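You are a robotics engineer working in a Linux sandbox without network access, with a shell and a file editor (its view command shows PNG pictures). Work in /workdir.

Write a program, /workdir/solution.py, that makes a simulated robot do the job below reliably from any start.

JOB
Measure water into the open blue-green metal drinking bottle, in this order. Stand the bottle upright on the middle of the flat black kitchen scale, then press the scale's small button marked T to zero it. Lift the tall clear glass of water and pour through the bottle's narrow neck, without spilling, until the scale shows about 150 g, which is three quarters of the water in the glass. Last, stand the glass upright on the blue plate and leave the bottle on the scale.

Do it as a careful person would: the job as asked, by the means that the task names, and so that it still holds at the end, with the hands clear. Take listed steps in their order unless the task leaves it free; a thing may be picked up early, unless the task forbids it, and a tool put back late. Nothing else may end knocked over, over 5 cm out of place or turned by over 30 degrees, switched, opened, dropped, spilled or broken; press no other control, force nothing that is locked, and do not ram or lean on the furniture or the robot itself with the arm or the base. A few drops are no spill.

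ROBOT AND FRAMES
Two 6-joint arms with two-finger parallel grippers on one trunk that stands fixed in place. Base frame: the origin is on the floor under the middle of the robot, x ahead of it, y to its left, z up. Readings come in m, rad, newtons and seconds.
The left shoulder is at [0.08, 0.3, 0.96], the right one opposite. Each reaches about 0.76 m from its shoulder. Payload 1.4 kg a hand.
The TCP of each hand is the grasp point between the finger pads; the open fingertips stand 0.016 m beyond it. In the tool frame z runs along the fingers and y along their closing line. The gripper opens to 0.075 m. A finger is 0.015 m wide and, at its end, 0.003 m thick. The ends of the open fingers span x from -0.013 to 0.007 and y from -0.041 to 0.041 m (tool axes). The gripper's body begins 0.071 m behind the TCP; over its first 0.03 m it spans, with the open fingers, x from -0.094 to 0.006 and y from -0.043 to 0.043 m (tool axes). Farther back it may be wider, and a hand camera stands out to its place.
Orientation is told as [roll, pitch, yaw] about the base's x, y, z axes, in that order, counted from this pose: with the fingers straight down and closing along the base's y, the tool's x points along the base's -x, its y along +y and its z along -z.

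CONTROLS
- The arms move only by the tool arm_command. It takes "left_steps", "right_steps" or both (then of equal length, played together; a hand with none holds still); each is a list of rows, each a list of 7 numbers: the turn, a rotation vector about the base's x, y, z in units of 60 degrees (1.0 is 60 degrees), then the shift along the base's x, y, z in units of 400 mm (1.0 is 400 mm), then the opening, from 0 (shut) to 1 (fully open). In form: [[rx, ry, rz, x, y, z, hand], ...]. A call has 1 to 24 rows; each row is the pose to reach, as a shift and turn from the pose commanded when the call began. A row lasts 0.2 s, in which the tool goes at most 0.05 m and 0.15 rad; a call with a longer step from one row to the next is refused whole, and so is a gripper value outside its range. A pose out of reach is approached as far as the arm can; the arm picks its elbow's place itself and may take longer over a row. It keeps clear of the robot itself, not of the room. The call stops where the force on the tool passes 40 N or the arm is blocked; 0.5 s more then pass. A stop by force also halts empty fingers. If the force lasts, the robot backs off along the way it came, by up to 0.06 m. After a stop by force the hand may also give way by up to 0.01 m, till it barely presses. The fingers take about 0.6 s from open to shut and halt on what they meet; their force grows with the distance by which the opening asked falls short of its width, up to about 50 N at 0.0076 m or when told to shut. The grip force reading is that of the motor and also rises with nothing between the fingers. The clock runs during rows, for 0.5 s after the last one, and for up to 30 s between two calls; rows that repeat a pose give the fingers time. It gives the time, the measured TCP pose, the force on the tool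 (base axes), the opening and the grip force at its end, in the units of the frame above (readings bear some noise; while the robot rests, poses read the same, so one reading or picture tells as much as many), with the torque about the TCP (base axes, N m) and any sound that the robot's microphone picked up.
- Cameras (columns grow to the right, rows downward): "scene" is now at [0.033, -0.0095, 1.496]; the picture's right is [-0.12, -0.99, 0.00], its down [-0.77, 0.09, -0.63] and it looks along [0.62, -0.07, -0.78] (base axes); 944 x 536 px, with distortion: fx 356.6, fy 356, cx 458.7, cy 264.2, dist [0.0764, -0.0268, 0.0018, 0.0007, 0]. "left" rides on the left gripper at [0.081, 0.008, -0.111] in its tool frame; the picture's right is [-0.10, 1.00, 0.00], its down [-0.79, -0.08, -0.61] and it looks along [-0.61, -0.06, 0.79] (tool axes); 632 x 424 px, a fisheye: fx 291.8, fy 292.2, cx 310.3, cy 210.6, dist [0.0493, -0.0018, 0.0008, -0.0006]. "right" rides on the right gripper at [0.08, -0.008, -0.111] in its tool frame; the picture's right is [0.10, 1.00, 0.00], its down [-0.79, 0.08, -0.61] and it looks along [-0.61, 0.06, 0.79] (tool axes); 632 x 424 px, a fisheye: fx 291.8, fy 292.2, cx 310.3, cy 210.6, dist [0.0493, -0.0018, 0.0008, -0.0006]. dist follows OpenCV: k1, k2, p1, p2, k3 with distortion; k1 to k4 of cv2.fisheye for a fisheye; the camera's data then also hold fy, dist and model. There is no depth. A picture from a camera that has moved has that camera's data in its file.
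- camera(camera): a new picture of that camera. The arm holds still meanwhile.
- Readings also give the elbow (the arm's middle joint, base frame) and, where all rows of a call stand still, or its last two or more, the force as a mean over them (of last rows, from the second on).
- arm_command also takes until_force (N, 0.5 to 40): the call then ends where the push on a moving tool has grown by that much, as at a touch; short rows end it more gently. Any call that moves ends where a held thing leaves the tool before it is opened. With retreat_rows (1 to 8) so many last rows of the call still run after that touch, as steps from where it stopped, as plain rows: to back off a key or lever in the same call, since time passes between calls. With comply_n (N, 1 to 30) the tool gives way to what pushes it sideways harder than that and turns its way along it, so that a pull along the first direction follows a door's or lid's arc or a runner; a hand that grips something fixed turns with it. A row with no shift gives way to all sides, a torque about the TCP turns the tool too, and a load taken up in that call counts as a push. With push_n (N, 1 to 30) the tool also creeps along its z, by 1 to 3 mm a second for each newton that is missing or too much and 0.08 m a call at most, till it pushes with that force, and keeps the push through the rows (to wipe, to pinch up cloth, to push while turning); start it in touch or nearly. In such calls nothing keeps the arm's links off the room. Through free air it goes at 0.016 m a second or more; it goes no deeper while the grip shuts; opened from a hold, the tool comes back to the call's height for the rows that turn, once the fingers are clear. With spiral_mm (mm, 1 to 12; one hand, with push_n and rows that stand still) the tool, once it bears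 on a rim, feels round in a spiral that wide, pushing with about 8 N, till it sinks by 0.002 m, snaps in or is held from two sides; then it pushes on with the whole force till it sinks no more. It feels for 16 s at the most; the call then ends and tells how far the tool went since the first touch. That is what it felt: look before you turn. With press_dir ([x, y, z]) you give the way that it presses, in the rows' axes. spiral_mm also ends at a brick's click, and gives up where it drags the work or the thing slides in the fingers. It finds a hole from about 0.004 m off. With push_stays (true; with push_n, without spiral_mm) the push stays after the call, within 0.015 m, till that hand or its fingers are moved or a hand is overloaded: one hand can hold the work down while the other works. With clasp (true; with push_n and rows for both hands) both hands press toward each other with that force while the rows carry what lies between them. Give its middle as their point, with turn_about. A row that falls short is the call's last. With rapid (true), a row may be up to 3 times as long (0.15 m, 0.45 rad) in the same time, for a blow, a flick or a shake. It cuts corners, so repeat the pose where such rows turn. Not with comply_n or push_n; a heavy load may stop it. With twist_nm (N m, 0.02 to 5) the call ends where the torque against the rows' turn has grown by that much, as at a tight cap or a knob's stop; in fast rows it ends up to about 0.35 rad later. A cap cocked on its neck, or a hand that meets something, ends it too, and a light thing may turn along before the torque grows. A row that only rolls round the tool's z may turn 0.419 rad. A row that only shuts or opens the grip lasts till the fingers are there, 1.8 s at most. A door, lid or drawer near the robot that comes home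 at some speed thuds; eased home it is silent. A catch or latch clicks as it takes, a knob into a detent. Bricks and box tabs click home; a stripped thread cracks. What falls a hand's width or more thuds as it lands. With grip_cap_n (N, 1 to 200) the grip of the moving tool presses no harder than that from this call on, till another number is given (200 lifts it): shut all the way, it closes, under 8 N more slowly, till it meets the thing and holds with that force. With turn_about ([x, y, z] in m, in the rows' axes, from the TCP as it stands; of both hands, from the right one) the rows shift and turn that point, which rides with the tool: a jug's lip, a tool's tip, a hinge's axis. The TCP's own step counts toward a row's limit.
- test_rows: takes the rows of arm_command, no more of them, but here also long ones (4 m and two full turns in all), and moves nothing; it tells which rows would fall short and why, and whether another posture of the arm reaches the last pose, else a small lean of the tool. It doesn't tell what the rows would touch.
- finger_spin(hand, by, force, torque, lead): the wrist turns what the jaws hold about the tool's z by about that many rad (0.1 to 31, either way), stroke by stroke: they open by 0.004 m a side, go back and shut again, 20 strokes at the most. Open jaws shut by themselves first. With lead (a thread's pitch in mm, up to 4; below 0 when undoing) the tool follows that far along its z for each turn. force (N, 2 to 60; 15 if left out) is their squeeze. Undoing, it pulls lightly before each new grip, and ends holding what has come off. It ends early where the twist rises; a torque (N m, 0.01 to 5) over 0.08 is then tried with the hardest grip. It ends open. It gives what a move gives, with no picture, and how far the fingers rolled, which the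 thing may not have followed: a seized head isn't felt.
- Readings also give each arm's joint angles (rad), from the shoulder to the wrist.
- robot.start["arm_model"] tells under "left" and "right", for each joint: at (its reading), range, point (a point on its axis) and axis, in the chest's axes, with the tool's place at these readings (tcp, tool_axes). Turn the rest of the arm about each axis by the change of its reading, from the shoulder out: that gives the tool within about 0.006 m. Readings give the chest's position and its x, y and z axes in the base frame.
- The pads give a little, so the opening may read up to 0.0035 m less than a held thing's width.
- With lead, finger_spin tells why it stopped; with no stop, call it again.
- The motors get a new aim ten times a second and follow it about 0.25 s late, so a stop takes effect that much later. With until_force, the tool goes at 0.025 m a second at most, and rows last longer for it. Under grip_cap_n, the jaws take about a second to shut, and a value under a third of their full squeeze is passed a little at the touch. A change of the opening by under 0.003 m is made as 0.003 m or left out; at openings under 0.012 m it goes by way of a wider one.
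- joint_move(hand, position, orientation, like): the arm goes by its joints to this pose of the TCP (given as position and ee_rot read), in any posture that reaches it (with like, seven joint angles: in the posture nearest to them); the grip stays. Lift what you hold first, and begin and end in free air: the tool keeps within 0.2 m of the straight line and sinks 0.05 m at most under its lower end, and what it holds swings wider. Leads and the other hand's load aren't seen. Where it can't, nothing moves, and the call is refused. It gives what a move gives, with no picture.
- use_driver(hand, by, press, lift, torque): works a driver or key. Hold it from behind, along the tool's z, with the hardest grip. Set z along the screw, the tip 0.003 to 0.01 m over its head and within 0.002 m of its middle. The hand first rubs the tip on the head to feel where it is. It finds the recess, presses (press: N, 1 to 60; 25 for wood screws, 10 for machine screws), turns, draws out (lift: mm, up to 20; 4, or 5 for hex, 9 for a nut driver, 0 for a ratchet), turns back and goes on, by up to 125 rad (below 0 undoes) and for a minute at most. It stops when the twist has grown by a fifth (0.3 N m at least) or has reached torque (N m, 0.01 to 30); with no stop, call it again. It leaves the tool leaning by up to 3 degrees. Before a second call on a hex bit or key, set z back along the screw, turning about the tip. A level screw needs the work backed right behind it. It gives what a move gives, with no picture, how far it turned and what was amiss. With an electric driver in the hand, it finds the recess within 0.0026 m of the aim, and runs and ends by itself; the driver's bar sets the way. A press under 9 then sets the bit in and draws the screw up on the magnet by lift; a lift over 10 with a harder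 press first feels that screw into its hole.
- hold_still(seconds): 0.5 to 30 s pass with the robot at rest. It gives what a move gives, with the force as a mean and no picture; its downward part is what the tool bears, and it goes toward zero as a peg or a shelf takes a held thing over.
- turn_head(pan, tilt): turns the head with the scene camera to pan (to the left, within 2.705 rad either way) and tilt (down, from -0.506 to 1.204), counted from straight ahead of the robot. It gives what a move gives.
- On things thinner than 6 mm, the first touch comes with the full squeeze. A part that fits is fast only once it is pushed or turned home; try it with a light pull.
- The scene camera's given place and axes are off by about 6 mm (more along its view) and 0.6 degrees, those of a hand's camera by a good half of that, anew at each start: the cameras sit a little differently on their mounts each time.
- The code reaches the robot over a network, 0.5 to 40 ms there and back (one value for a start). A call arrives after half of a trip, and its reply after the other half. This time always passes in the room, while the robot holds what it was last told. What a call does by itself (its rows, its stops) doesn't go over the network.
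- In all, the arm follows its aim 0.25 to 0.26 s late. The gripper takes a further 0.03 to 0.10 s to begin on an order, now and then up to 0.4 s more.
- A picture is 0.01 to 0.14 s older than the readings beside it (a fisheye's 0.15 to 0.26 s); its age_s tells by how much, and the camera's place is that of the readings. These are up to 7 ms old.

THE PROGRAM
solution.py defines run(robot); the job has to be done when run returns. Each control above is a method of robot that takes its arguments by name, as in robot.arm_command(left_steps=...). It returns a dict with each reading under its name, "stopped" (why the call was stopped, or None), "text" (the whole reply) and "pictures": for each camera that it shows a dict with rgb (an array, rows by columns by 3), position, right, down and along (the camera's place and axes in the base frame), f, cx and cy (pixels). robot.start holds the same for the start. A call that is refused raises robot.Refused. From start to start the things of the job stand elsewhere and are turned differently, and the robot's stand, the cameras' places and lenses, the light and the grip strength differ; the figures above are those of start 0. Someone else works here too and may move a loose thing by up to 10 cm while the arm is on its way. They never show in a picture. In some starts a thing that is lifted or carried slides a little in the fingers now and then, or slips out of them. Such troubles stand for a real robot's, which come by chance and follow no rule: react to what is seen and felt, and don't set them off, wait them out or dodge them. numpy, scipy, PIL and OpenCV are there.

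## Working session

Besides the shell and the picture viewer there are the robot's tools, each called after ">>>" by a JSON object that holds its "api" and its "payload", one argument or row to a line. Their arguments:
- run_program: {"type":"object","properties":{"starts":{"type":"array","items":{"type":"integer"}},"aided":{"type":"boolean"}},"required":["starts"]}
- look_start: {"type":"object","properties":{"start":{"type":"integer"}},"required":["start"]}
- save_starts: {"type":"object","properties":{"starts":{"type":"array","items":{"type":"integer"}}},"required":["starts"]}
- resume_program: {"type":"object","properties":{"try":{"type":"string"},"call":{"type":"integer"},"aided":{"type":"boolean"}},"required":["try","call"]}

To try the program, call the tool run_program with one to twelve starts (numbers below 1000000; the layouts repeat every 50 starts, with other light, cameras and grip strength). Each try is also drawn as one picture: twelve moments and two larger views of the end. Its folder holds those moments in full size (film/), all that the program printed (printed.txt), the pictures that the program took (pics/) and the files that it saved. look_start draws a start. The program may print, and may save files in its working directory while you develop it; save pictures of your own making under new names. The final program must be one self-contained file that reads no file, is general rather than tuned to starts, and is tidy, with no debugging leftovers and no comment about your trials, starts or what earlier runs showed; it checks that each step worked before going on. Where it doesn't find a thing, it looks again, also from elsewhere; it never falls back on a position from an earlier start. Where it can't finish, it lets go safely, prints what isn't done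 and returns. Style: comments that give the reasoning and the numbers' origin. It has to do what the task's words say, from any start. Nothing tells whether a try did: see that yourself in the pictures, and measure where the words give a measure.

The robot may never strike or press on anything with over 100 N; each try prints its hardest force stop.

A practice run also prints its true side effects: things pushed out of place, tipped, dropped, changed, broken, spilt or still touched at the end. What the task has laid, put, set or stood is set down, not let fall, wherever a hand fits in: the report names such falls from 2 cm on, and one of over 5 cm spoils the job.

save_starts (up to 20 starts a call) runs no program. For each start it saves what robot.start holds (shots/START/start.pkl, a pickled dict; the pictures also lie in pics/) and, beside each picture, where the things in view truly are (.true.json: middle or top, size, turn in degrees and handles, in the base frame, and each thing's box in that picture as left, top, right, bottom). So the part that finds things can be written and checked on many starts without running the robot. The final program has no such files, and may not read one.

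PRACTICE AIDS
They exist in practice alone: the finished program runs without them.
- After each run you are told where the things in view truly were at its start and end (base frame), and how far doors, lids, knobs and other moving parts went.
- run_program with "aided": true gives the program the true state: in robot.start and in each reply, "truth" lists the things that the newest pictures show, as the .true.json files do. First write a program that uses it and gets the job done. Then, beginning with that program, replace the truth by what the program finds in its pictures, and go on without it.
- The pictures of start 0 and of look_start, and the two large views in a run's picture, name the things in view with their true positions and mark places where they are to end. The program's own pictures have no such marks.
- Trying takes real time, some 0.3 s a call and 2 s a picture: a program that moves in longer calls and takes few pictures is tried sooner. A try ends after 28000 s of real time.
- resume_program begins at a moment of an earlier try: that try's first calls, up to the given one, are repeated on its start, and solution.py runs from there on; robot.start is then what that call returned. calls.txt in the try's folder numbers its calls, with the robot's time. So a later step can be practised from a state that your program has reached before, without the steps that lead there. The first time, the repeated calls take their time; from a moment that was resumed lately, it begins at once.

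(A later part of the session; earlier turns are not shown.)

```bash
cd /workdir && ls && ls runs | tail -15 && cat runs/028_start80/notes.txt | head -150
```

```text
build.py
dev
pics
runs
shots
solution.py
src
src_011
src_014
src_020
src_025
src_026
src_027
start0
tab.py
tab2.py
027_start38
027_start39
027_start7
028_start52
028_start54
028_start56
028_start58
028_start61
028_start70
028_start76
028_start80
028_start82
028_start83
028_start85
028_start89
left mount 0.95 [ 1.   2.3 -6.7] [-0.  -0.2  0. ]
right mount 0.95 [ 1.1  2.2 -8. ] [-0.1 -0.2 -0. ]
0 c12 survey [[0.98,0.25],[0.88,0.19],[0.98,0.49],[0.91,0.41]] bl[5.9 4.7 0. ] bo[3.3 5. 0.5] gl[3.4 4.7 0. ]
pick bottle yaw off 0 cost 0.06
1 c15 follow [0.93,0.42] bo[3.5 5.1 0.5]
2 c16 sight [0.94] err[-3.5 3.1 6.7][0.6 -2.2 1.1] bo[3.3 5. 0.5]
3 c18 follow [0.93,0.29] bo[3.4 5. 0.5]
4 c19 sight [0.95] err[-3. 2.2 7.5][0.7 -1.8 1. ] bo[3.3 5. 0.5]
5 c21 sight [0.91] err[-3.6 2.3 7. ][0.7 -2.2 1.3] bo[3.3 5. 0.5]
6 c23 sight [0.96] err[-3.6 2.7 6.4][0.7 -2.6 1.6] bo[3.3 5. 0.5]
7 c29 grip [] bo[2.8 3. 0.2]t0.4/0 (9.0, 9.0, 0.0) h[2.1 -0.9]p-8
8 c30 follow [0.99,0.38] sc[4.1 5.1 0. ]
9 c32 grip [] bo[2.7 3. 0.2] (8.8, 8.8, 0.0) h[2.1 -0.9]p-8
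10 c34 grip [] bo[3.3 3.1 0.9]t0.3/0 (11.1, 11.1, 0.0) h[2.1 -0.9]p-8
11 c36 grip [] bo[3.4 2.3 1.6] (11.2, 11.2, 0.0) h[2.1 -0.9]p-8
12 c38 grip [] bo[2.8 2.2 3.5]t0.4/0 (11.4, 11.4, -1.0) h[2.1 -0.9]p-8
13 c40 grip [] bo[3.6 1.4 3.5]t0.4/1 (11.3, 11.3, 0.0) h[2.1 -0.9]p-8
14 c41 follow [0.8,0.32] sc[4.2 5.4 0. ]
15 c43 grip [] bo[3.6 2.4 4.1]t0.4/0 (11.0, 11.0, 0.0) h[2.1 -0.9]p-8
 sank [16, 12, 5, 4, 4] 
16 c57 survey [[0.93,0.27],[0.9,0.21],[0.98],[0.89,0.38]] bl[6. 4.8 0. ] bo[5. 5.1 0.5] gl[3.5 4.8 0. ]
press [ 0. 40.  0.] 0.32
17 c60 follow [0.66,0.32] sc[4.1 5.1 0. ]
18 c62 sight [0.69,0.61] err[0.4 3.2 4.1][0.1 -2.3 0. ] sc[4.2 5. 0. ] bo[2.8 5.8 0.5]
19 c65 sight [0.76,0.65] err[0.4 3.8 3.9][0.2 -2.1 0. ] sc[4.2 5. 0. ] bo[2.1 5.7 0.5]
 sank [13, 4, 3, 3] click
watch 0.05
20 c76 sight [0.86,0.84] err[-1.2 1.9 3.3][0.5 -2.5 -0. ] bo[5. 5.1 0.5] sc[5.7 5.5 0. ]
21 c77 weigh [0.0] sc[4.2 5. 0. ]
pick glass yaw off 0 cost 0.26
22 c80 follow [0.93,0.33] gl[3.5 4.8 0. ]
23 c81 sight [0.98,0.84] err[-6.2 4.9 12.5][1.6 -3.1 2.2] gl[3.5 4.8 0. ] bo[4.7 4.3 0.5]
24 c84 follow [0.89,0.19] gl[3.5 4.8 0. ]
25 c85 sight [0.93,0.83] err[-4.2 4.1 13.2][1.7 -3. 2.1] gl[3.5 4.8 0. ] bo[5.3 4.5 0.5]
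26 c87 sight [0.77,0.79] err[-4.5 3.4 13.1][1.8 -2.9 1.9] gl[3.5 4.8 0. ] bo[5.3 4.4 0.5]
27 c89 sight [0.72,0.8] err[-6.1 5. 12.5][1.8 -2.7 2.2] gl[3.5 4.8 0. ] bo[4.5 4.1 0.5]
28 c101 grip [] gl[4. 5.3 2.5]t1.0/1 (0.56, 0.56, 1.0) h[-0.9 4.9]p-8
29 c102 follow [0.96,0.55] bo[5.3 5.1 0.5]
pour [  5. -15.] 2.45
30 c108 grip [] gl[2.3 9.4 3. ]t0.1/1 (0.57, 0.57, 0.5) h[-0.9 4.9]p-8
31 c111 grip [] gl[2.9 10. 4.4]t0.2/1 (0.54, 0.54, 0.5) h[-0.9 5.2]p-9
32 c117 grip [] gl[4. 7.4 5.4]t1.1/1 (0.48, 0.44, -2.0) h[-1. 5.9]p-10
33 c118 sight [0.97,0.0] err[-6.9 4.1 9.6][1.5 -1.7 1.4] bo[5. 5.1 0.5] gl[5.1 6.2 1. ]t0.3/1
34 c123 grip [] gl[4. 7.8 0. ]t14.0/13 (0.59, 0.59, -1.5) h[-0.9 5.4]p-10
35 c127 grip [] gl[2.6 7.3 0.8]t24.7/24 (0.56, 0.56, -1.5) h[-0.8 4.6]p-10
36 c128 sight [0.97,0.52] err[-6.6 3.7 10.9][0.9 -1.7 1.3] bo[5. 5.1 0.5] gl[3. 6.6 2.2]t25.1/24
37 c133 grip [] gl[4.1 7. 2. ]t38.4/38 (0.51, 0.51, -1.5) h[-0.8 4.8]p-10
38 c136 grip [] gl[3.5 7.7 2.5]t45.2/45 (0.52, 0.52, -1.5) h[-0.8 4.7]p-10
39 c137 sight [0.94,0.5] err[-7.6 2.6 10.1][0.4 -1.6 0.9] bo[5. 5.1 0.5] gl[3.3 6.7 1.5]t45.6/45
40 c141 grip [] gl[ 5.8 4. -22.1]t56.6/56 (0.53, 0.21, -5.0) h[4.7 2. ]p-11
41 c144 grip [] gl[6.8 7.4 4. ]t56.8/56 (0.7, 0.19, 3.0) h[1.3 4.3]p-10
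42 c146 grip [] gl[10.6 5.6 3.8]t56.8/56 (0.63, 0.63, 1.0) h[1.1 5. ]p-9
43 c148 grip [] gl[8.7 4.8 9.4]t56.9/56 (0.58, 0.51, 1.5) h[1. 5.6]p-9
44 c150 grip [] gl[6.9 5.3 3. ]t56.9/56 (0.62, 0.37, 1.5) h[-0.4 5.2]p-8
45 c153 grip [] gl[5.7 4.6 3.2]t56.8/56 (0.63, 0.63, 0.5) h[-0.4 5.3]p-8
 short [-1.   0.1  9.8] [ 0.3 -0.9  0.7]
46 c154 sight [0.92,0.4] err[-10.1 2.6 8. ][0.5 -1.7 1.3] bo[5. 5.1 -0.5] gl[4.1 5. 0.9]t56.9/56
47 c156 grip [] gl[ 7.8 6.2 -14.7]t56.8/56 (0.64, 0.64, 0.5) h[-0.5 5.6]p-8
48 c159 grip [] gl[5.4 5.7 0.9]t57.0/57 (0.63, 0.63, 0.5) h[-0.5 5.5]p-8
49 c162 grip [] gl[11.2 9.8 -26.4]t56.9/57 (0.68, 0.68, 1.0) h[-0.5 5.8]p-8
50 c164 grip [] gl[6.5 9.4 27.4]t57.3/57 (0.69, 0.69, 0.5) h[-0.5 5.7]p-8
51 c167 grip [] gl[5.5 7.3 3.2]t57.1/57 (0.64, 0.64, 0.5) h[-0.5 5.6]p-8
52 c169 grip [] gl[5.7 7.9 2.5]t56.3/56 (0.63, 0.63, 1.0) h[-0.5 5.7]p-8
 short [0.3 0.2 1.5] [-0.4 -0.7  0.1]
53 c170 sight [0.97,0.3] err[-10.8 1.7 6.6][-0. -1.5 1.1] bo[5. 5.1 0.5] gl[5. 6.8 1.1]t56.5/56
 tilt 60.0/59.7 miss[ 2.4  1.5 -6. ] 54 c172 grip [] gl[5.2 5.3 3.9]t59.7/59 (0.63, 0.63, 1.0) h[-0.5 5.8]p-8
55 c173 weigh [0.0] gl[5.2 5.3 2.9]t59.7/59
 tilt 63.0/63.0 miss[ 2.1  1.2 -4.1] 56 c175 grip [] gl[3.5 6.2 0.9]t63.0/62 (0.64, 0.64, 1.0) h[-0.5 5.7]p-8
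57 c176 weigh [0.0] gl[3.5 6.2 0.9]t63.0/62
 tilt 65.0/65.0 miss[-1.   0.7  3.4] 58 c178 grip [] gl[4.6 5.6 0.2]t65.0/64 (0.63, 0.63, 1.0) h[-0.5 5.9]p-8
59 c179 weigh [0.0] gl[4.6 5.6 0.2]t65.0/64
 tilt 67.0/66.9 miss[ 0.1 -1.5  0.1] 60 c182 grip [] gl[3.4 6.9 -0.6]t67.0/66 (0.62, 0.62, 1.0) h[-0.5 5.8]p-8
61 c183 weigh [6.0] gl[3.4 6.9 -0.6]t67.0/66
 tilt 69.0/68.8 miss[ 0.2  1.1 -2.1] 62 c185 grip [] gl[3.1 5.4 0.4]t69.0/68 (0.62, 0.62, 0.5) h[-0.5 5.5]p-8
63 c186 weigh [17.0] gl[3.1 5.4 0.4]t69.0/68
 tilt 71.0/71.3 miss[ 1.9  0.6 -4.1] 64 c189 grip [] gl[2.7 7.3 -1.3]t71.4/71 (0.64, 0.64, 0.0) h[-0.5 5.4]p-9
65 c190 weigh [38.0] gl[2.7 7.3 -1.3]t71.4/71
 tilt 73.0/73.2 miss[-0.5  0.3  2.5] 66 c192 grip [] gl[2.3 7.6 -1.2]t73.3/72 (0.57, 0.57, -0.5) h[-0.4 4.8]p-9
67 c193 weigh [54.0] gl[2.3 7.6 -1.2]t73.3/72
 tilt 75.0/74.5 miss[-0.2  0.5  3.5] 68 c195 grip [] gl[2.9 7.9 -1.8]t74.5/74 (0.59, 0.59, -0.5) h[-0.4 4.8]p-9
69 c196 weigh [67.0] gl[2.9 7.9 -1.8]t74.5/74
 tilt 77.0/77.4 miss[-0.6  0.3  5.2] 70 c198 grip [] gl[3. 8.4 -1.1]t77.3/76 (0.58, 0.58, -0.5) h[-0.4 4.9]p-9
71 c199 weigh [87.0] gl[3. 8.4 -1.1]t77.3/76
 tilt 79.0/78.8 miss[-0.3 -1.2  3.1] 72 c202 grip [] gl[2.7 6.8 -1.5]t78.8/78 (0.61, 0.61, 0.0) h[-0.4 5.1]p-9
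73 c203 weigh [108.0] gl[2.7 6.8 -1.5]t78.8/78
74 c204 weigh [113.0] gl[2.7 6.8 -1.5]t78.8/78
75 c205 weigh [116.0] gl[2.7 6.8 -1.5]t78.8/78
76 c206 weigh [118.0] gl[2.7 6.8 -1.5]t78.8/78
 tilt 81.0/80.8 miss[ 0.   0.5 -1.6] 77 c208 grip [] gl[3.7 6.6 -0.9]t80.7/80 (0.57, 0.57, 0.5) h[-0.4 5.2]p-9
78 c209 weigh [125.0] gl[3.7 6.6 -0.9]t80.7/80
79 c210 weigh [129.0] gl[3.7 6.6 -1.9]t80.7/80
80 c211 weigh [131.0] gl[3.7 6.6 -1.9]t80.7/80
 tilt 82.8/83.2 miss[ 0.3  0.9 -3.7] 81 c213 grip [] gl[4. 4.7 -1.5]t83.1/82 (0.65, 0.65, 0.0) h[-0.4 5.4]p-8
82 c214 weigh [143.0] gl[4. 4.7 -1.5]t83.1/82
83 c215 weigh [147.0] gl[4. 4.7 -1.5]t83.1/82
84 c216 weigh [151.0] gl[4. 4.7 -1.5]t83.1/82
85 c217 weigh [153.0] gl[4. 4.7 -1.5]t83.1/82
86 c222 grip [] gl[3.9 4.9 -1.6]t70.3/70 (0.59, 0.59, -0.5) h[-0.4 5. ]p-9
87 c230 grip [] gl[1.3 2.9 -2.4]t43.9/43 (0.58, 0.58, -0.5) h[-0.4 5.1]p-9
88 c235 grip [] gl[1.4 2. -3.7]t29.4/28 (0.51, 0.51, -1.0) h[-0.3 4.7]p-9
89 c243 grip [] gl[3.2 2.3 -3.9]t3.4/2 (0.48, 0.48, 0.5) h[-0.4 5.1]p-9
90 c245 grip [] gl[2.8 2. -4.5]t1.4/2 (0.59, 0.59, -1.5) h[-0.4 5.2]p-10
91 c246 weigh [152.0] gl[2.8 2. -4.5]t1.4/2
92 c247 follow [0.73,0.27] bl[6. 5.1 0. ]
93 c253 grip [] gl[3.6 3.8 -5.4]t0.1/2 (0.44, 0.44, -1.0) h[-0.3 4.6]p-10
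94 c256 grip [] gl[ 5.6 4.7 -10.9]t0.7/2 (0.48, 0.48, 0.0) h[-0.3 4.3]p-9
95 c257 follow [0.71,0.15] bl[5.9 5.2 0. ]
96 c260 grip [] gl[7. 8.3 -2.8]t0.2/2 (0.58, 0.58, -0.5) h[-0.3 4.4]p-9
97 c262 grip [] gl[ 6.7 6.1 -10.8]t2.1/2 (0.67, 0.67, 0.0) h[-0.3 4.3]p-9
98 c264 grip [] gl[8. 7.2 0.8]t0.4/2 (0.6, 0.6, 0.0) h[-0.3 4.5]p-9
99 c266 grip [] gl[ 6.2 5.3 -11.3]t1.5/2 (0.65, 0.65, 0.5) h[-0.3 4.5]p-8
100 c268 grip [] gl[8.5 7.8 -2.1]t0.1/2 (0.64, 0.64, 0.5) h[-0.3 4.9]p-9
101 c270 grip [] gl[7.6 6.5 -2.6]t1.4/2 (0.61, 0.61, 0.5) h[-0.3 4.6]p-8
 short [9.5 2.3 7.5] [ 0.2 -1.3 -0.1]
 sank [13, 9, 6, -1, 0, 7] 
102 c293 survey [[0.92,0.14],[0.98,0.17],[0.98,0.25],[0.97,0.43]] bl[5.9 5.2 0. ] bo[6.6 5.4 0.5] gl[5.4 5.2 0. ]
Done: the scale shows 152 g.
calls 294 wall 1740 began 17:18:25 ended 17:48:06
```

```bash
cd /workdir && wc -l src/*.py && cat src/f_job.py
```

```text
  262 src/a_vision.py
  246 src/b_things.py
   50 src/c_display.py
  266 src/d_arm.py
  388 src/f_job.py
   79 src/z_dev.py
 1291 total
# ---------------------------------------------------------------- the job

GRAMS = 150
HEAD_POSES = ((0, 0.8), (0.35, 0.9), (-0.35, 0.9), (0, 0.6), (0, 1.05))
WORKTOP = np.array([0.6, 0, COUNTER]), (0.32, 0.55)  # middle and half sizes of what the arms can reach
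PITCH = 8 * DEG  # nearly level for reach, yet steep enough to keep the hand's camera off the worktop
CLEARANCE = 0.03  # under what is carried: more than the arm's error and sag, and little to fall
FLOW = 9.3 / DEG  # grams that leave the glass for each rad of tilt, between 65 and 85 degrees


class Job:
    def __init__(self, robot):
        self.robot = robot
        self.left, self.right = Arm(robot, 'left'), Arm(robot, 'right')
        self.things = [kind(np.full(3, np.nan)) for kind in (Scale, Plate, Bottle, Glass)]
        self.scale, self.plate, self.bottle, self.glass = self.things
        self.bases = {self.bottle: self.scale, self.glass: self.plate}
        self.head_mount = None
        self.home = None  # where the load was taken from
        self.zeroed, self.grams = False, 0
        self.extra_height = 0  # of the lip over the mouth

    # ------------------------------------------------------------ seeing

    def scene(self):
        return View(self.robot.camera(camera='scene')['pictures']['scene'], None, self.head_mount or Pose())

    def survey(self):
        """Find all four things afresh, if need be with the head turned other ways."""
        missing = list(self.things)
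        for pan, tilt in HEAD_POSES:
            self.robot.turn_head(pan=pan, tilt=tilt)
            view, seen = self.scene(), []
            for thing in list(missing):
                base = self.bases.get(thing)
                on_base = base and base not in missing and thing.locate(view, base.point(base.seat), (0.07, 0.07))
                if on_base or thing.locate(view, *WORKTOP):
                    missing.remove(thing)
                    seen.append(thing)
            if seen and not self.head_mount:  # the things' known sizes correct the camera's stated height and tilt
                stated = view.lens
                slack = {thing: [0.05, 0.05] + thing.slack[2:] for thing in seen}
                fit([(view, thing) for thing in seen], {view: [0.006] * 3 + [0.01] * 3, **slack}, (4, 3, 2, 2))
                self.head_mount = stated.inverse() * view.lens
            note('survey', view, seen, [t.dbg for t in self.things])  #DBG
            if not missing:
                break
        if (pan, tilt) != HEAD_POSES[0]:
            self.robot.turn_head(pan=HEAD_POSES[0][0], tilt=HEAD_POSES[0][1])
        for thing in missing:
            thing.p = np.full(3, np.nan)
        if missing:
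            raise Trouble(f'the {missing[0].name} is not to be seen standing')

    def follow(self, thing):
        """See with the head whether a thing is still 'there', was 'moved' (it is then followed) or is 'hidden'."""
        view = self.scene()
        share, twin = thing.search(view, thing.p, (0.13, 0.13))
        note('follow', view, [twin], thing.dbg)  #DBG
        if size(twin.p - thing.p) < 0.012 and share > 0.3:  # a hand may cover half of it
            return 'there'
        if share < thing.least:
            return 'hidden'
        thing.become(twin)
        return 'moved'

    def expect(self, thing):
        if self.follow(thing) == 'moved':
            raise Trouble(f'the {thing.name} was moved')

    def sight(self, arm, thing, others, span):
        """Learn from the hand's camera where the hand is beside a thing; the others steady the fit.

        span is how many pixels the picture may be off, and so also how far the last estimate is trusted.
        """
        view, others = arm.look_past(), copy.deepcopy(others)
        view.aim([thing], span)
        slack = {view: [min(0.012, 0.0004 * span)] * 3 + [min(0.03, 0.001 * span)] * 3,
                 **{other: 0.3 * np.array(other.slack) for other in others}}
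        shares = fit([(view, each) for each in [thing] + others], slack, (12, 10, 7, 5, 3, 2, 2)[2 * (span < 20):])
        if shares[0] < thing.least:  #DBG
            note('LOST', view, [thing] + others, shares, arm)  #DBG
        if shares[0] < thing.least:
            raise Trouble(f'the {arm.side} hand does not see the {thing.name} where it should be')
        arm.learn(view)
        note('sight', view, [thing] + others, shares, arm)  #DBG

    def weigh(self):
        """The grams on the display, as the left hand sees them."""
        for _ in range(3):
            view = self.left.look()
            grams = read_display(view, self.scale)
            note('weigh', view, [self.scale], [-1 if grams is None else grams], self.right if self.right.load else None, True)  #DBG
            if grams is not None:
                return grams
        raise Trouble('the display cannot be read')

    # ------------------------------------------------------------ taking and setting down

    def pick(self, arm, thing, shy=0):
        """Take a standing thing from the side, with the grasp point shy of its axis, and lift it clear."""
        def stand_off(yaw, back):
            height = thing.grip_height + 0.2 * (back - shy)
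            return Pose(thing.p + height * UP - back * heading(yaw), attitude(yaw, PITCH))

        def cost(yaw):
            poses = [stand_off(yaw, back) for back in (0, 0.035, 0.07)]
            return 2 * abs(yaw - straight) + sum(arm.strain(pose) + crowding(pose, others) for pose in poses)

        others = [other for other in self.things if other is not thing]
        straight = arm.toward(thing.p)
        yaw = min(straight + np.arange(-75, 76, 15) * DEG, key=cost)
        print('pick', thing.name, 'yaw off', round((yaw - straight) / DEG), 'cost', round(cost(yaw), 2))  #DBG
        # The first halt is far enough off to spare a thing that was meanwhile moved toward the hand.
        arm.jaws = 1.0
        first = next((back for back in (0.16, 0.125, 0.09) if arm.strain(stand_off(yaw, back)) < 1), 0.07)
        arm.tuck(straight)
        arm.travel(stand_off(yaw, first))
        self.expect(thing)
        landmarks = [self.bottle] if thing is self.glass else []
        self.sight(arm, thing, landmarks, 60)
        for back, span in ((0.115, 24), (0.075, 16), (0.04, 12)):
            arm.reach(stand_off(yaw, min(back, first)), 0.003)
            if back > 0.1:
                self.expect(thing)
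            self.sight(arm, thing, landmarks, span)
        for back in (0.03, shy):
            arm.reach(stand_off(yaw, back), 0.002)
        arm.grip(0.0)
        if abs(arm.reading('opening') - 2 * thing.radius) > 0.005:
            raise Trouble(f'the fingers missed the {thing.name}')
        # The pads centre it between them.
        self.home = Pose(thing.p, turn(yaw * UP))
        hold = arm.pose().inverse() * self.home
        axis = unit(hold.R[:, 2] * [1, 0, 1])
        arm.hold = Pose(hold.p * [1, 0, 1], np.array([np.cross(Y, axis), Y, axis]).T)
        arm.load, arm.width = thing, arm.reading('opening')
        arm.step()  # takes up the weight
        arm.go(self.home.shifted(CLEARANCE * UP), 0.008)

    def let_go(self, arm, place):
        """Lower the load till it stands at the place, hand its weight over, and only then open."""
        arm.sink(place, 2)
        arm.load = None
        arm.step()
        arm.grip(1.0)

    def place(self, thing):
        """Where a thing is to stand: on its base's middle, or just short of it where an arm's reach ends."""
        base = self.bases[thing]
        seat = base.point(base.seat)
        # Both hands have to get at the bottle, and reaching high takes some 5 cm of their range.
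        arms, reach, most = ([self.left, self.right], 0.69, 0.018) if thing is self.bottle else ([self.right], 0.745, 0.03)
        way = max(((seat - arm.shoulder) * [1, 1, 0] for arm in arms), key=size)
        return seat - np.clip(size(way) - reach, 0, most) * unit(way)

    def stand(self, arm):
        """Stand the load on its base."""
        thing, base = arm.load, self.bases[arm.load]
        self.follow(base)
        for _ in range(3):
            yaw = arm.toward(self.place(thing))
            # As the base takes the weight, the soft wrist tips up and slides the foot 4 mm on.
            place = Pose(self.place(thing) - 0.004 * heading(yaw), turn(yaw * UP))
            over = place.shifted(CLEARANCE * UP - 0.01 * heading(yaw))  # the arm reaches less far up there
            if thing.p[2] < over.p[2] - 0.008:  # rise before crossing the base's edge
                arm.go(Pose(thing.p * [1, 1, 0] + over.p[2] * UP, turn(bearing(thing.R[:, 0]) * UP)), 0.008)
            arm.go(over, 0.006)
            if self.follow(base) == 'there':
                arm.go(place.shifted(0.015 * UP), 0.005)
                if size(arm.miss(place)[0][:2]) > 0.015:
                    raise Trouble(f'the {base.name} is out of reach')
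                return self.let_go(arm, place)
        raise Trouble(f'the {base.name} is not to be seen under the hand')

    def clear(self):
        """Put back what a hand still holds and take both hands out of the way."""
        for arm in (self.right, self.left):
            if arm.load:
                with contextlib.suppress(Trouble):
                    arm.go(self.home.shifted(CLEARANCE * UP), 0.006)
                    self.let_go(arm, self.home)
            if arm.load:  # the way back is barred: stand it where it is
                with contextlib.suppress(Trouble):
                    self.let_go(arm, Pose(arm.load.p * [1, 1, 0] + COUNTER * UP, self.home.R))
            if not arm.parked and not arm.load:
                with contextlib.suppress(Trouble):
                    if arm.jaws < 1:
                        arm.grip(1.0)
                    arm.back_off()
                    arm.park()

    # ------------------------------------------------------------ the scale

    def press_button(self):
        """Press T with a left fingertip."""
        arm, button = self.left, self.scale.point(self.scale.button)

        def over(choice, height, behind=0):
            yaw, down, roll = choice
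            R, tip = attitude(straight + yaw, down, roll), [0.002, -0.0125 * np.sign(roll), 0.016]
            return Pose(button + height * UP - behind * heading(straight + yaw) - R @ tip, R)

        def cost(choice):
            yaw, down, roll = choice
            return (abs(yaw) + abs(down - 55 * DEG) + 0.4 * abs(roll) + 2 * arm.strain(over(choice, 0.05))
                    + 2 * crowding(over(choice, 0), [self.bottle, self.glass]))

        straight = arm.toward(button)
        best = min(itertools.product(np.array([-20, 0, 20]) * DEG, np.arange(25, 66, 5) * DEG,
                                     np.arange(-90, 91, 45) * DEG), key=cost)
        print('press', np.array(best) / DEG, round(cost(best), 2))  #DBG
        # Rolled, shut fingers could pinch the button's edge in their seam: then the lower one presses alone.
        arm.jaws = 0.32 if best[2] else 0.0
        arm.travel(over(best, 0.07, 0.07))
        self.expect(self.scale)
        for height, behind, span in ((0.055, 0.02, 60), (0.035, 0, 24)):  # lower down, the glossy deck mirrors the wall
            arm.reach(over(best, height, behind), 0.003)
            self.sight(arm, self.scale, [self.bottle], span)
        arm.reach(over(best, 0.018), 0.003)
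        arm.sink(over(best, 0), 5)
        arm.go(over(best, 0.04, 0.01))
        arm.travel(over(best, 0.09, 0.08), 0.02)

    def watch(self):
        """Hold the left camera where it reads the display, with the fingers well under the pouring hand."""
        arm = self.left
        line = arm.toward(self.bottle.p)
        lens = self.bottle.p * [1, 1, 0] + (COUNTER + 0.19) * UP - 0.265 * heading(line + 8 * DEG)
        # Rolled on its side, the camera's wide angle runs upright and it looks 37 degrees left of the fingers.
        R = attitude(line - 30 * DEG, 18 * DEG, -90 * DEG)
        target = Pose(lens - R @ arm.mount.p, R)
        print('watch', round(arm.strain(target), 2))  #DBG
        arm.jaws = 0.0
        arm.travel(target, 0.01)
        self.sight(arm, self.bottle, [self.scale], 60)

    def zero(self):
        self.press_button()
        self.watch()
        if self.weigh() > 1:
            raise Trouble('the scale did not go to zero')
        self.zeroed = True

    # ------------------------------------------------------------ pouring

    def slid(self):
        """How far the glass hangs lower in the fingers than it was taken."""
        return self.right.hold.inverse().p[2] - self.glass.grip_height

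    def pour_pose(self, yaw, spin, tilt):
        """The glass's pose at a tilt to the left. Its lip comes over the mouth by 56 degrees, before water runs.

        The hand is swung round the glass's axis by spin: one way lifts the lower finger's root off the
        bottle, the other gains reach. The lip's height keeps that finger about 8 mm off the neck. The lip
        stops short of the mouth's middle by about what the stream is thrown forward.
        """
        R = turn(yaw * UP) @ turn(-tilt * X) @ turn(spin * UP)
        far, late = ramp(tilt, 56 * DEG, 25 * DEG), ramp(tilt, 57 * DEG, 82 * DEG)
        early_height, late_height = (np.interp(spin / DEG, (-15, 0, 25), row) for row in ((0.038, 0.029, 0.023),
                                                                                          (0.026, 0.019, 0.016)))
        height = (1 - late) * early_height + late * late_height + 0.5 * max(self.slid(), 0) + self.extra_height
        lip = (self.bottle.point((self.bottle.height + height) * UP) - 0.08 * far * heading(yaw)
               - (0.004 + 0.15 * height + 0.085 * far) * heading(yaw + 90 * DEG))
        return Pose(lip - R @ (self.glass.radius * heading(90 * DEG - spin) + self.glass.height * UP), R)

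    def pour(self):
        """Bring the glass to the bottle, pour, and set it upright again beside the bottle."""
        arm = self.right

        def cost(choice):
            tools = [self.pour_pose(straight + choice[0], choice[1], tilt * DEG) * arm.hold.inverse() for tilt in (57, 82)]
            return abs(choice[0]) + 2 * (25 * DEG - choice[1]) + sum(map(arm.strain, tools))

        def approach(tilt, within, span):
            arm.go(pose(tilt * DEG), within)
            if self.slid() > 0.015:  # the rim would be too near the fingers to keep them off the bottle
                raise Trouble('the glass slid in the fingers')
            self.sight(arm, self.bottle, [self.scale], span)

        self.expect(self.bottle)
        straight = arm.toward(self.bottle.p)
        swing, spin = choice = min(itertools.product(np.arange(-10, 21, 5) * DEG, np.arange(-15, 26, 5) * DEG), key=cost)
        print('pour', np.array(choice) / DEG, round(cost(choice), 2))  #DBG
        pose = functools.partial(self.pour_pose, straight + swing, spin)
        arm.go(Pose(pose(0).p * [1, 1, 0] + (COUNTER + CLEARANCE) * UP, pose(0).R))
        full, before = self.glass.shape[0], self.grams
        # Water runs once its level surface reaches the lip.
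        onset = np.arctan((self.glass.height - full) / self.glass.bore) if not before else 64 * DEG + before / FLOW
        try:
            for tilt, span in ((0, 60), (25, 24), (45, 16)):
                approach(tilt, 0.006, span)
            for within in (0.004, 0.004, 0.004, 0.008):  # a reach that falls short gains 4 mm before water runs
                approach(57, 0.003, 12)
                if size(arm.miss(pose(57 * DEG))[0]) < within:
                    break
            else:
                raise Trouble('the lip does not come to rest over the mouth')
            self.tip(pose, onset)
        finally:
            for tilt in (max(self.glass.tilt - 12 * DEG, 0), 30 * DEG, 0):  # first end the stream over the mouth
                if arm.load and self.glass.tilt > tilt:
                    arm.go(pose(tilt), 0.012, stride=0.15)
        self.account(self.weigh())  # with the glass away, nothing but the water weighs
        self.extra_height += 0.004  # if that is too little, the glass may have weighed on the bottle

    def account(self, grams):
        """Book a reading: what the bottle has gained, the glass has lost."""
        self.glass.shape[0] -= (grams - self.grams) * 1e-6 / (np.pi * self.glass.bore ** 2)
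        self.grams = grams

    def tip(self, pose, onset):
        """Tilt on in small steps till the display shows the amount."""
        arm, tilt, before = self.right, 57 * DEG, self.grams
        while self.grams < GRAMS - 3:
            if tilt < onset - 3 * DEG:
                tilt += 3 * DEG
            else:
                tilt += min(2 * DEG, 0.9 * (GRAMS - self.grams) / FLOW)
            if tilt > 90 * DEG or (tilt - onset) * FLOW > self.grams - before + 80:
                raise Trouble('the scale does not show the water that should have run')
            arm.step(*arm.miss(pose(tilt)))
            print(f' tilt {tilt / DEG:.1f}/{self.glass.tilt / DEG:.1f} miss{arm.miss(pose(tilt))[0] * 1000}', end=' ')  #DBG
            arm.check_grip()
            self.account(self.weigh())
            # Stream and display lag by some 30 g, so the last third is poured step by step with a wait.
            if self.grams > GRAMS - 60 and tilt > onset - 3 * DEG:
                for _ in range(6):
                    time.sleep(0.3)
                    last = self.grams
                    self.account(self.weigh())
                    if self.grams - last < 3:
                        break

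    # ------------------------------------------------------------ the steps in their order

    def prepare(self):
        """Take both hands up and back, where they neither hide nor threaten anything."""
        for arm in (self.left, self.right):
            if not arm.mount:
                pose = arm.pose()
                arm.travel(Pose([0.25, pose.p[1], COUNTER + 0.12], pose.R), 0.04)
                arm.park()
                arm.calibrate()

    def placed(self, thing):
        return size(thing.p - self.place(thing)) < (0.015 if thing is self.bottle else 0.025)

    def undone(self):
        steps = (('stand the bottle on the scale', self.placed(self.bottle)),
                 ('zero the scale', self.zeroed),
                 (f'pour {GRAMS} g', self.grams >= GRAMS - 5),
                 ('stand the glass on the blue plate', self.placed(self.glass)))
        return [step for step, done in steps if not done]

    def work(self):
        """Do the next steps, up to where a hand has set something down."""
        if not self.placed(self.bottle):
            self.pick(self.left, self.bottle)
            return self.stand(self.left)
        if not self.zeroed:
            self.zero()
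        elif self.grams < GRAMS - 5:
            self.watch()
            self.grams = self.weigh()
        # Holding the glass nearer the fingertips lends the arm what a far bottle asks of it.
        self.pick(self.right, self.glass, np.clip(size((self.bottle.p - self.right.shoulder)[:2]) - 0.68, 0, 0.005))
        for _ in range(3):
            if self.grams < GRAMS - 5:
                self.pour()
        self.stand(self.right)


def run(robot):
    job = Job(robot)
    for _ in range(12):
        try:
            job.prepare()
            job.survey()
            if not job.undone():
                return print(f'Done: the scale shows {job.grams} g.')
            job.work()
        except (Trouble, robot.Refused) as trouble:
            print(f'Trouble: {trouble}.')
            TROUBLES.append(1)  #DBG
        job.clear()
        if len(TROUBLES) >= MAX_TROUBLES: break  #DBG
    print('Not done:', ', '.join(job.undone()))
```

```bash
cd /workdir && cat src/d_arm.py
```

```text
# ---------------------------------------------------------------- the arms

# Balls (x, y, z, radius in the tool frame) round the camera, its bracket, the gripper and the wrist.
HAND = np.array([(0.088, 0, -0.117, 0.024), (0.04, 0, -0.12, 0.025), (-0.044, 0, -0.115, 0.045),
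                 (-0.044, 0, -0.18, 0.04), (-0.08, 0.03, -0.085, 0.018), (-0.08, -0.03, -0.085, 0.018),
                 (-0.01, 0.035, -0.08, 0.018), (-0.01, -0.035, -0.08, 0.018)])
FLIP = np.diag([-1, 1, -1])  # the tool's axes at a roll, pitch and yaw of zero
FREE, CAREFUL = 0.2, 0.08  # top speeds in m/s; turns go at three times as many rad/s
# Measured for each joint, the third being a dummy: N m for each rad that it gives, rad that it
# trails, and rad by which its reading is typically off.
STIFFNESS = np.array([80, 62, 80, 62, 9.3, 10, 10])
FRICTION = np.array([0.004, 0.007, 0, 0.007, 0.008, 0.005, 0.005])
MISREADING = np.array([0.01, 0.015, 0, 0.02, 0.03, 0.03, 0.03])
STRETCH = 0.511  # from shoulder to wrist with the elbow still 16 degrees bent; straighter, it jerks


def crowding(tool, things):
    """A cost that rises as the hand comes within 2 cm of the worktop or of the things."""
    balls = tool.point(HAND[:, :3])
    gaps = [balls[:, 2] - COUNTER]
    for thing in things:
        offset = balls - thing.p
        gaps.append(np.hypot(np.maximum(np.hypot(*offset[:, :2].T) - thing.radius, 0),
                             np.maximum(offset[:, 2] - thing.height, 0)))
    return float((np.maximum(1 - (np.array(gaps) - HAND[:, 3]).min(1) / 0.02, 0) ** 2).sum())


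class Arm:
    """One arm, its camera, and what it holds."""

    def __init__(self, robot, side):
        self.robot, self.side, self.sign = robot, side, 1 if side == 'left' else -1
        self.readings = robot.start
        self.shoulder = np.array([0.06, 0.3 * self.sign, 0.96])  # where the first joint's axis is level with the second
        self.jaws = 1.0
        self.parked = False
        self.error = np.zeros(10)  # the share of each cause of misreading
        self.mount = None  # the camera's pose in the tool frame
        self.load, self.hold, self.width = None, None, 0  # the held thing, its pose in the tool frame, the opening
        self.aim = None  # the commanded pose, while it is known
        self.borne = 0  # the weight that it allows for
        self.trail = np.zeros(7)  # rad by which friction keeps each joint behind it

    def reading(self, name):
        return np.array(self.readings[f'{self.side}_{name}'])

    def read_pose(self):
        return Pose(self.reading('position'), Rotation.from_euler('xyz', self.reading('ee_rot')).as_matrix() @ FLIP)

    def jacobian(self, swing=0):
        """The tool's shift and turn for each rad of each joint, once the joints have turned on by swing."""
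        model = self.robot.start['arm_model'][self.side]
        link, joints, angles = Pose(), [], self.reading('joint angles') + swing - model['at']
        for point, axis, angle in zip(np.array(model['point']), np.array(model['axis']), angles):
            joints.append((link.point(point), link.R @ axis))
            link = link * Pose(point - turn(angle * axis) @ point, turn(angle * axis))
        return np.array([np.r_[np.cross(axis, link.point(model['tcp']) - point), axis] for point, axis in joints]).T

    def causes(self):
        """What each misread joint does to the tool, and the head camera's 6 mm of error in placing things."""
        return np.c_[self.jacobian() * MISREADING, np.eye(6, 3) * 0.006]

    def pose(self):
        return self.read_pose().nudged(self.causes() @ self.error)

    def learn(self, true):
        self.error = np.linalg.pinv(self.causes()) @ true.beyond(self.read_pose())

    def toward(self, point):
        return bearing(point - self.shoulder)

    def posture(self, tool):
        """For a pose as the motors read it: the wrist's way out, its span from the shoulder, and its bend.

        Lengths are those of the arm model: shoulder, elbow and first wrist joint bend in one upright
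        plane, and that plane holds the wrist's centre.
        """
        upper, fore, link = 0.264, 0.252, 0.074
        wrist = tool.point([-0.044, 0, -0.167]) - self.shoulder
        ahead = heading(bearing(wrist))
        slope = np.arctan2(tool.R[2, 2], tool.R[:, 2] @ ahead)
        x, z = wrist @ ahead - 0.02 - link * np.cos(slope), wrist[2] - link * np.sin(slope)
        span = np.hypot(x, z)
        elbow = np.arccos(np.clip((span ** 2 + fore ** 2 - upper ** 2) / (2 * span * fore), -1, 1))
        return wrist * [1, 1, 0], span, np.arctan2(z, x) - elbow - slope

    def strain(self, tool):
        """A cost that rises as the arm nears its limits and soars where a pose is out of reach."""
        out, span, bend = self.posture(tool.nudged(-self.causes() @ self.error))
        aside = np.arcsin(abs(np.cross(unit(out), tool.R[:, 2])[2]))  # far aside, the hand meets its own shoulder
        inner = 0.06 if self.sign * bearing(out) < -0.05 else 0.085  # pointing outward, the elbow folds into the trunk
        nearness = [(span - 0.49) / 0.02, (0.13 - span) / 0.04, 1 + (inner - size(out)) / 0.05, (aside / DEG - 35) / 20,
                    (bend / DEG - 85) / 17, (-57 - bend / DEG) / 17]  # each is 1 at a limit
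        return float((np.maximum(nearness, 0) ** 2).sum())

    def plan(self, move):
        """The pose to command for a move. It leads the tool, as the joints give under a load and trail by friction.

        A full glass pulls the stretched arm some 5 cm under its command.
        """
        pose, weight = self.read_pose(), self.load.weight if self.load else 0
        out, span, _ = self.posture(pose.nudged(move))
        move = move - np.r_[max(span - STRETCH, 0) * unit(out), 0, 0, 0]
        sag = self.borne * self.jacobian()[2] / STIFFNESS
        midway = self.jacobian(sag / 2)
        self.aim = self.aim or pose.nudged(midway @ (sag + np.clip(self.trail, -FRICTION, FRICTION)))
        trail = np.linalg.pinv(midway, 0.003) @ self.aim.beyond(pose) - sag
        swing = np.clip(np.linalg.pinv(self.jacobian(), 0.003) @ move, -0.5, 0.5)
        sag = weight * self.jacobian(swing)[2] / STIFFNESS
        # A joint that is to turn first has its slack taken up; the shoulder's grows with the load.
        slack = FRICTION + 0.15 * np.abs(sag) * np.eye(7)[1] - np.sign(swing) * trail
        self.trail, self.borne = trail + np.tanh(swing / 0.004) * np.maximum(slack, 0), weight
        goal = pose.nudged(move).nudged(self.jacobian(swing + sag / 2) @ (sag + self.trail))
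        out, span, _ = self.posture(goal)
        return goal.shifted(-max(span - STRETCH - 0.003, 0) * unit(out))  # the lead must stay within reach too

    def glide(self, goal, speed, rest):
        """Go to the commanded pose in rows that ease in and out."""
        drive = goal.beyond(self.aim)
        seconds = np.pi / 2 * max(size(drive[:3]), size(drive[3:]) / 3) / speed
        count = int(np.clip(np.ceil(seconds / 0.2), 1, 24 - rest))
        shares = list((1 - np.cos(np.pi * np.arange(1, count + 1) / count)) / 2) + [1] * rest
        row = np.r_[drive[3:] / (60 * DEG), drive[:3] / 0.4]
        self.arrive(goal, self.robot.arm_command(**{self.side + '_steps': [(share * row).tolist() + [self.jaws]
                                                                            for share in shares]}))

    def hop(self, goal):
        """Go to the commanded pose by the joints. That is brisk, so short hops keep the water calm."""
        start, drive = self.aim, goal.beyond(self.aim)
        count = int(max(size(drive[:3]) / 0.02, size(drive[3:]) / (4 * DEG))) + 1
        for k in range(1, count + 1):
            aim = start.nudged(drive * k / count)
            self.arrive(aim, self.robot.joint_move(
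                hand=self.side, position=aim.p.tolist(), like=self.reading('joint angles').tolist(),
                orientation=Rotation.from_matrix(aim.R @ FLIP).as_euler('xyz').tolist()))

    def arrive(self, aim, readings):
        """Take in a move's readings, and see that it went through and that the load is still there."""
        self.readings, self.parked = readings, False
        reset = readings['stopped'] or 'out of reach' in readings['text']  # the robot chose its own aim
        self.aim = aim if self.load and not reset else None
        if self.load and self.reading('opening') < self.width - 0.004:
            name, self.load, self.aim, self.borne = self.load.name, None, None, 0
            raise Trouble(f'the {name} slipped out of the fingers')
        if self.load:
            self.load.become(self.pose() * self.hold)
        if readings['stopped']:
            raise Trouble(readings['stopped'])

    def step(self, shift=np.zeros(3), spin=np.zeros(3), speed=CAREFUL, rest=1):
        """Move the tool by this much."""
        before, first = self.read_pose(), len(CALLS)  #DBG
        goal = self.plan(np.r_[shift, spin])
        STEPS.append((first, self.side, self.load.weight if self.load else 0, np.r_[shift, spin], (before.p, before.R), (goal.p, goal.R), self.jacobian() @ (self.borne * self.jacobian()[2] / STIFFNESS)))  #DBG
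        if self.load and self.load.weight > 2:  # under such a load arm_command takes the sag for a block
            with contextlib.suppress(self.robot.Refused):
                return self.hop(goal)
            print(' REFUSED', len(CALLS))  #DBG
        self.glide(goal, speed, rest)

    def check_grip(self):
        """Follow the load where it has slid in the fingers."""
        view = self.look()
        self.hold = self.hold * self.load.slip(view)
        self.load.become(self.pose() * self.hold)
        note('grip', view, [self.load], [], self, True)  #DBG

    def miss(self, target):
        """The shift and turn that bring the load to the target, or the tool if there is no load."""
        pose, target = self.pose(), target * self.hold.inverse() if self.load else target
        return target.p - pose.p, unturn(target.R @ pose.R.T)

    def go(self, target, within=0.01, speed=CAREFUL, stride=0.08):
        """Go as near the target as the arm can, in strides, asking again for what is still missing."""
        tries = 0
        while tries < 6:
            shift, spin = self.miss(target)
            if size(shift) < within and size(spin) < max(5 * within, 0.8 * DEG):
                return
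            share = min(1, stride / max(size(shift), size(spin) / 3))
            tries += 1 if share == 1 else 0.3
            self.step(share * shift, share * spin, speed)
            if self.load:
                self.check_grip()
        print(' short', self.miss(target)[0] * 1000, self.miss(target)[1] / DEG)  #DBG

    def reach(self, target, within):
        """The same where it would not be safe to go on from anywhere else."""
        self.go(target, within)
        if size(self.miss(target)[0]) > within + 0.006:
            raise Trouble(f'the {self.side} hand does not get where it should')

    def travel(self, target, within=0.015):
        self.go(target, within, FREE, 0.3)

    def sink(self, target, patience):
        """Go down over the target till something clicks or bears the hand.

        The force reading is mostly friction, so touch is told by the tool no longer following. Friction
        can also hold it for a step or two, so a halt well above the target has to last twice as long.
        """
        pace, halted = 0.004, 0
        self.dbg = []  #DBG
        for _ in range(30):
            (shift, spin), before = self.miss(target), self.pose().p[2]
            steer = not halted and shift[2] < -pace  # what may be in touch is not to be dragged
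            self.step(steer * shift * [1, 1, 0] - pace * UP, steer * spin)
            halted = halted + 1 if before - self.pose().p[2] < pace / 3 else 0
            gap = -self.miss(target)[0][2]
            self.dbg.append(round(gap * 1000))  #DBG
            if self.readings.get('heard') == 'click' or halted >= patience * (1 if gap < 2 * pace else 2):
                print(' sank', self.dbg, self.readings.get('heard', ''))  #DBG
                return
        raise Trouble('the hand met nothing on its way down')

    def grip(self, jaws):
        self.jaws = jaws
        self.step(rest=3)

    def tuck(self, yaw):
        """Draw the hand in short of the worktop. There the arm can swing round without meeting anything."""
        self.travel(Pose(self.shoulder * [1, 1, 0] + 0.215 * heading(yaw) + (COUNTER + 0.17) * UP,
                         attitude(yaw, 25 * DEG)), 0.03)

    def park(self):
        """Tuck the hand in and swing it out of the head camera's view."""
        self.tuck(self.toward(self.pose().p))
        self.tuck(0.45 * self.sign)
        self.parked = True

    def back_off(self):
        """Draw the fingers straight back, clear of what stands between them, as far as the arm allows."""
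        pose = self.pose()
        ways = [pose.shifted(back * (0.2 * UP - heading(bearing(pose.R[:, 2])))) for back in (0.12, 0.09, 0.06)]
        self.go(next((way for way in ways if self.strain(way) < 1), ways[-1]), 0.012, stride=0.06)

    def calibrate(self):
        """The camera sits a few millimetres off its stated place; the fingers in its picture tell how."""
        picture = self.robot.camera(camera=self.side)['pictures'][self.side]
        stated = self.read_pose().inverse() * camera_pose(picture)
        fingers, trials = Fingers(self.reading('opening')), []
        for offset in grid(0.003, 0.003, 0.003):
            for depth in (-0.005, 0, 0.005):
                view = View(picture, Pose(offset + depth * UP), stated) if not trials else copy.copy(trials[0][1])
                view.become(Pose(offset + depth * UP))
                trials.append((fit([(view, fingers)], {view: [0.004] * 3 + [0.005] * 3}, (6, 4, 3, 2))[0], view))
        share, view = max(trials, key=lambda trial: trial[0])
        self.mount = view.lens if share > 0.6 else stated
        print(self.side, 'mount', round(share, 2), view.p * 1000, unturn(view.R) / DEG)  #DBG
        return share > 0.6

    def look(self):
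        """A picture from the hand at rest."""
        time.sleep(0.25)  # a picture is up to that much older than the readings
        return View(self.robot.camera(camera=self.side)['pictures'][self.side], self.pose(), self.mount)

    def look_past(self):
        """The same with the gripper and its load masked out."""
        view = self.look()
        for finger in Fingers(self.reading('opening')).hulls():
            view.hide(view.point(finger))
        view.hide(view.point([(x, y, z) for x, z in ((0.008, -0.045), (-0.03, -0.1)) for y in (-0.06, 0, 0.06)]))
        if self.load:
            view.hide(self.load.point(np.concatenate([circle(self.load.radius + 0.002, share * self.load.height, 16)[0]
                                                      for share in (0.1, 0.4, 0.7, 1)])))
        return view
```

```bash
cd /workdir && cat dev/stream.py; cat dev/liptrue.py; python3 dev/liptrue.py 28s80; python3 dev/stream.py 28s80
```

```text
import sys;sys.path.insert(0,'/workdir/dev')
from liptrue import *
def streams(run):
    L=load(run);O=lips(L);out=[]
    for i,n in enumerate(L['notes']):
        if n['tag']!='weigh' or n['hold'] is None: continue
        o=[x for x in O if x[0]<n['call']]
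        if not o or o[-1][1]<62: continue
        o=o[-1]
        v,T=noted(L,i);b=[m for m in L['notes'][:i] if m['tag']=='sight' and m['things'][0][0]=='Bottle'][-1]['things'][0];B=Bottle(b[1],b[2])
        fit([(v,B)],{B:[.005]*3+[0,0,0]},(7,5,3,2,2))
        c=B.point(.195*UP);d=unit((c-v.lens.p)*[1,1,0]);l=np.cross(UP,d)
        x=np.arange(-30,30.1,.5);z=np.arange(2,7.1,1.)
        g=sample(v.rgb.mean(2),v.project(c+x[None,:,None]*l/1000+z[:,None,None]*UP/1000))
        g=np.log(g+20);k=10
        r=np.minimum(g[:,:-2*k],g[:,2*k:])-g[:,k:-k];r=np.sort(r,0)[1];j=np.argmax(r)
        gl=[m for m in L['notes'][:i] if m['tag']=='grip' and m['cam']=='right'][-1];ax=gl['things'][0][2][:,2];left=unit(ax*[1,1,0]);ahead=np.cross(left,UP)
        if r[j]>.35:
            w=np.clip(r[max(0,j-8):j+9]-r[j]/2,0,None);xs=(x[k:-k][max(0,j-8):j+9]*w).sum()/w.sum()
            out.append((o[1],xs,r[j],ahead@l,left@l,o[4],(w>0).sum()*.5))
    return out
if __name__=='__main__':
  for run in sys.argv[1:]:
    S=streams(run)
    print(run.ljust(6),f'a{S[0][3]:.2f} l{S[0][4]:.2f} h{S[0][5][2]:.0f}' if S else '',' '.join(f"{t:.0f}:{x:.0f}({(x-a*p[0]-l*p[1])/l:.0f})w{w:.0f}" for t,x,r,a,l,p,w in S))
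import sys;sys.path.insert(0,'/workdir/dev')
from show import *
np.set_printoptions(precision=1,suppress=True,linewidth=200)
def tr(L,k,name): 
    T=[t for t in L['calls'][k][2].get('truth',[]) if t['name']==name];return T[0] if T else None
def lips(L):
    out=[]
    for i,n in enumerate(L['notes']):
        if n['tag']=='grip' and n['cam']=='right':
            g=Pose(*n['things'][0][1:3]);t=tr(L,n['call'],'tall glass');b=tr(L,n['call'],'drinking bottle')
            if not t or not b: continue
            B=[m for m in L['notes'][:i] if m['tag']=='sight' and m['things'][0][0]=='Bottle'][-1]['things'][0][1]
            ax=g.R[:,2];left=unit(ax*[1,1,0]);ahead=np.cross(left,UP);down=unit(-UP+ax*ax[2]);F=np.array([ahead,left,UP])
            est=g.point(.15*UP)+.031*down-(B+.195*UP);true=np.array(t['centre'])+.075*ax+.031*down-(np.array(b['centre'])+.0975*UP)
            out.append((n['call'],g.tilt/DEG,t.get('tilt'),F@est*1000,F@true*1000,t))
    return out
if __name__=='__main__':
  for run in sys.argv[1:]:
    O=lips(load(run));o=run.ljust(6);top=np.argmax([x[1] for x in O])
    for want in(45,57,67,73,77,81):
        c=min(O[:top+1],key=lambda x:abs(x[1]-want));o+=f' {want}:'+str(np.round(c[4]-c[3]).astype(int)).replace('  ',' ').replace('[ ','[').ljust(11)
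    print(o,'true@75',np.mean([x[4] for x in O if x[1]>66],0))
  print(O[top][5])
28s80  45:[0 -3 -2]   57:[-1 0 0]    67:[0 -2 1]    73:[1 -4 2]    77:[0 -4 2]    81:[0 -2 1]    true@75 [  0.6 -10.8  30.3]
{'name': 'tall glass', 'centre': [0.731, -0.028, 1.176], 'size': [0.064, 0.062, 0.15], 'yaw': 36.0, 'tilt': 82, 'foot_top_z': [1.132, 1.22]}
28s80  a0.75 l0.66 h34 69:-6(1)w2 71:-2(10)w2 73:-3(7)w2
```

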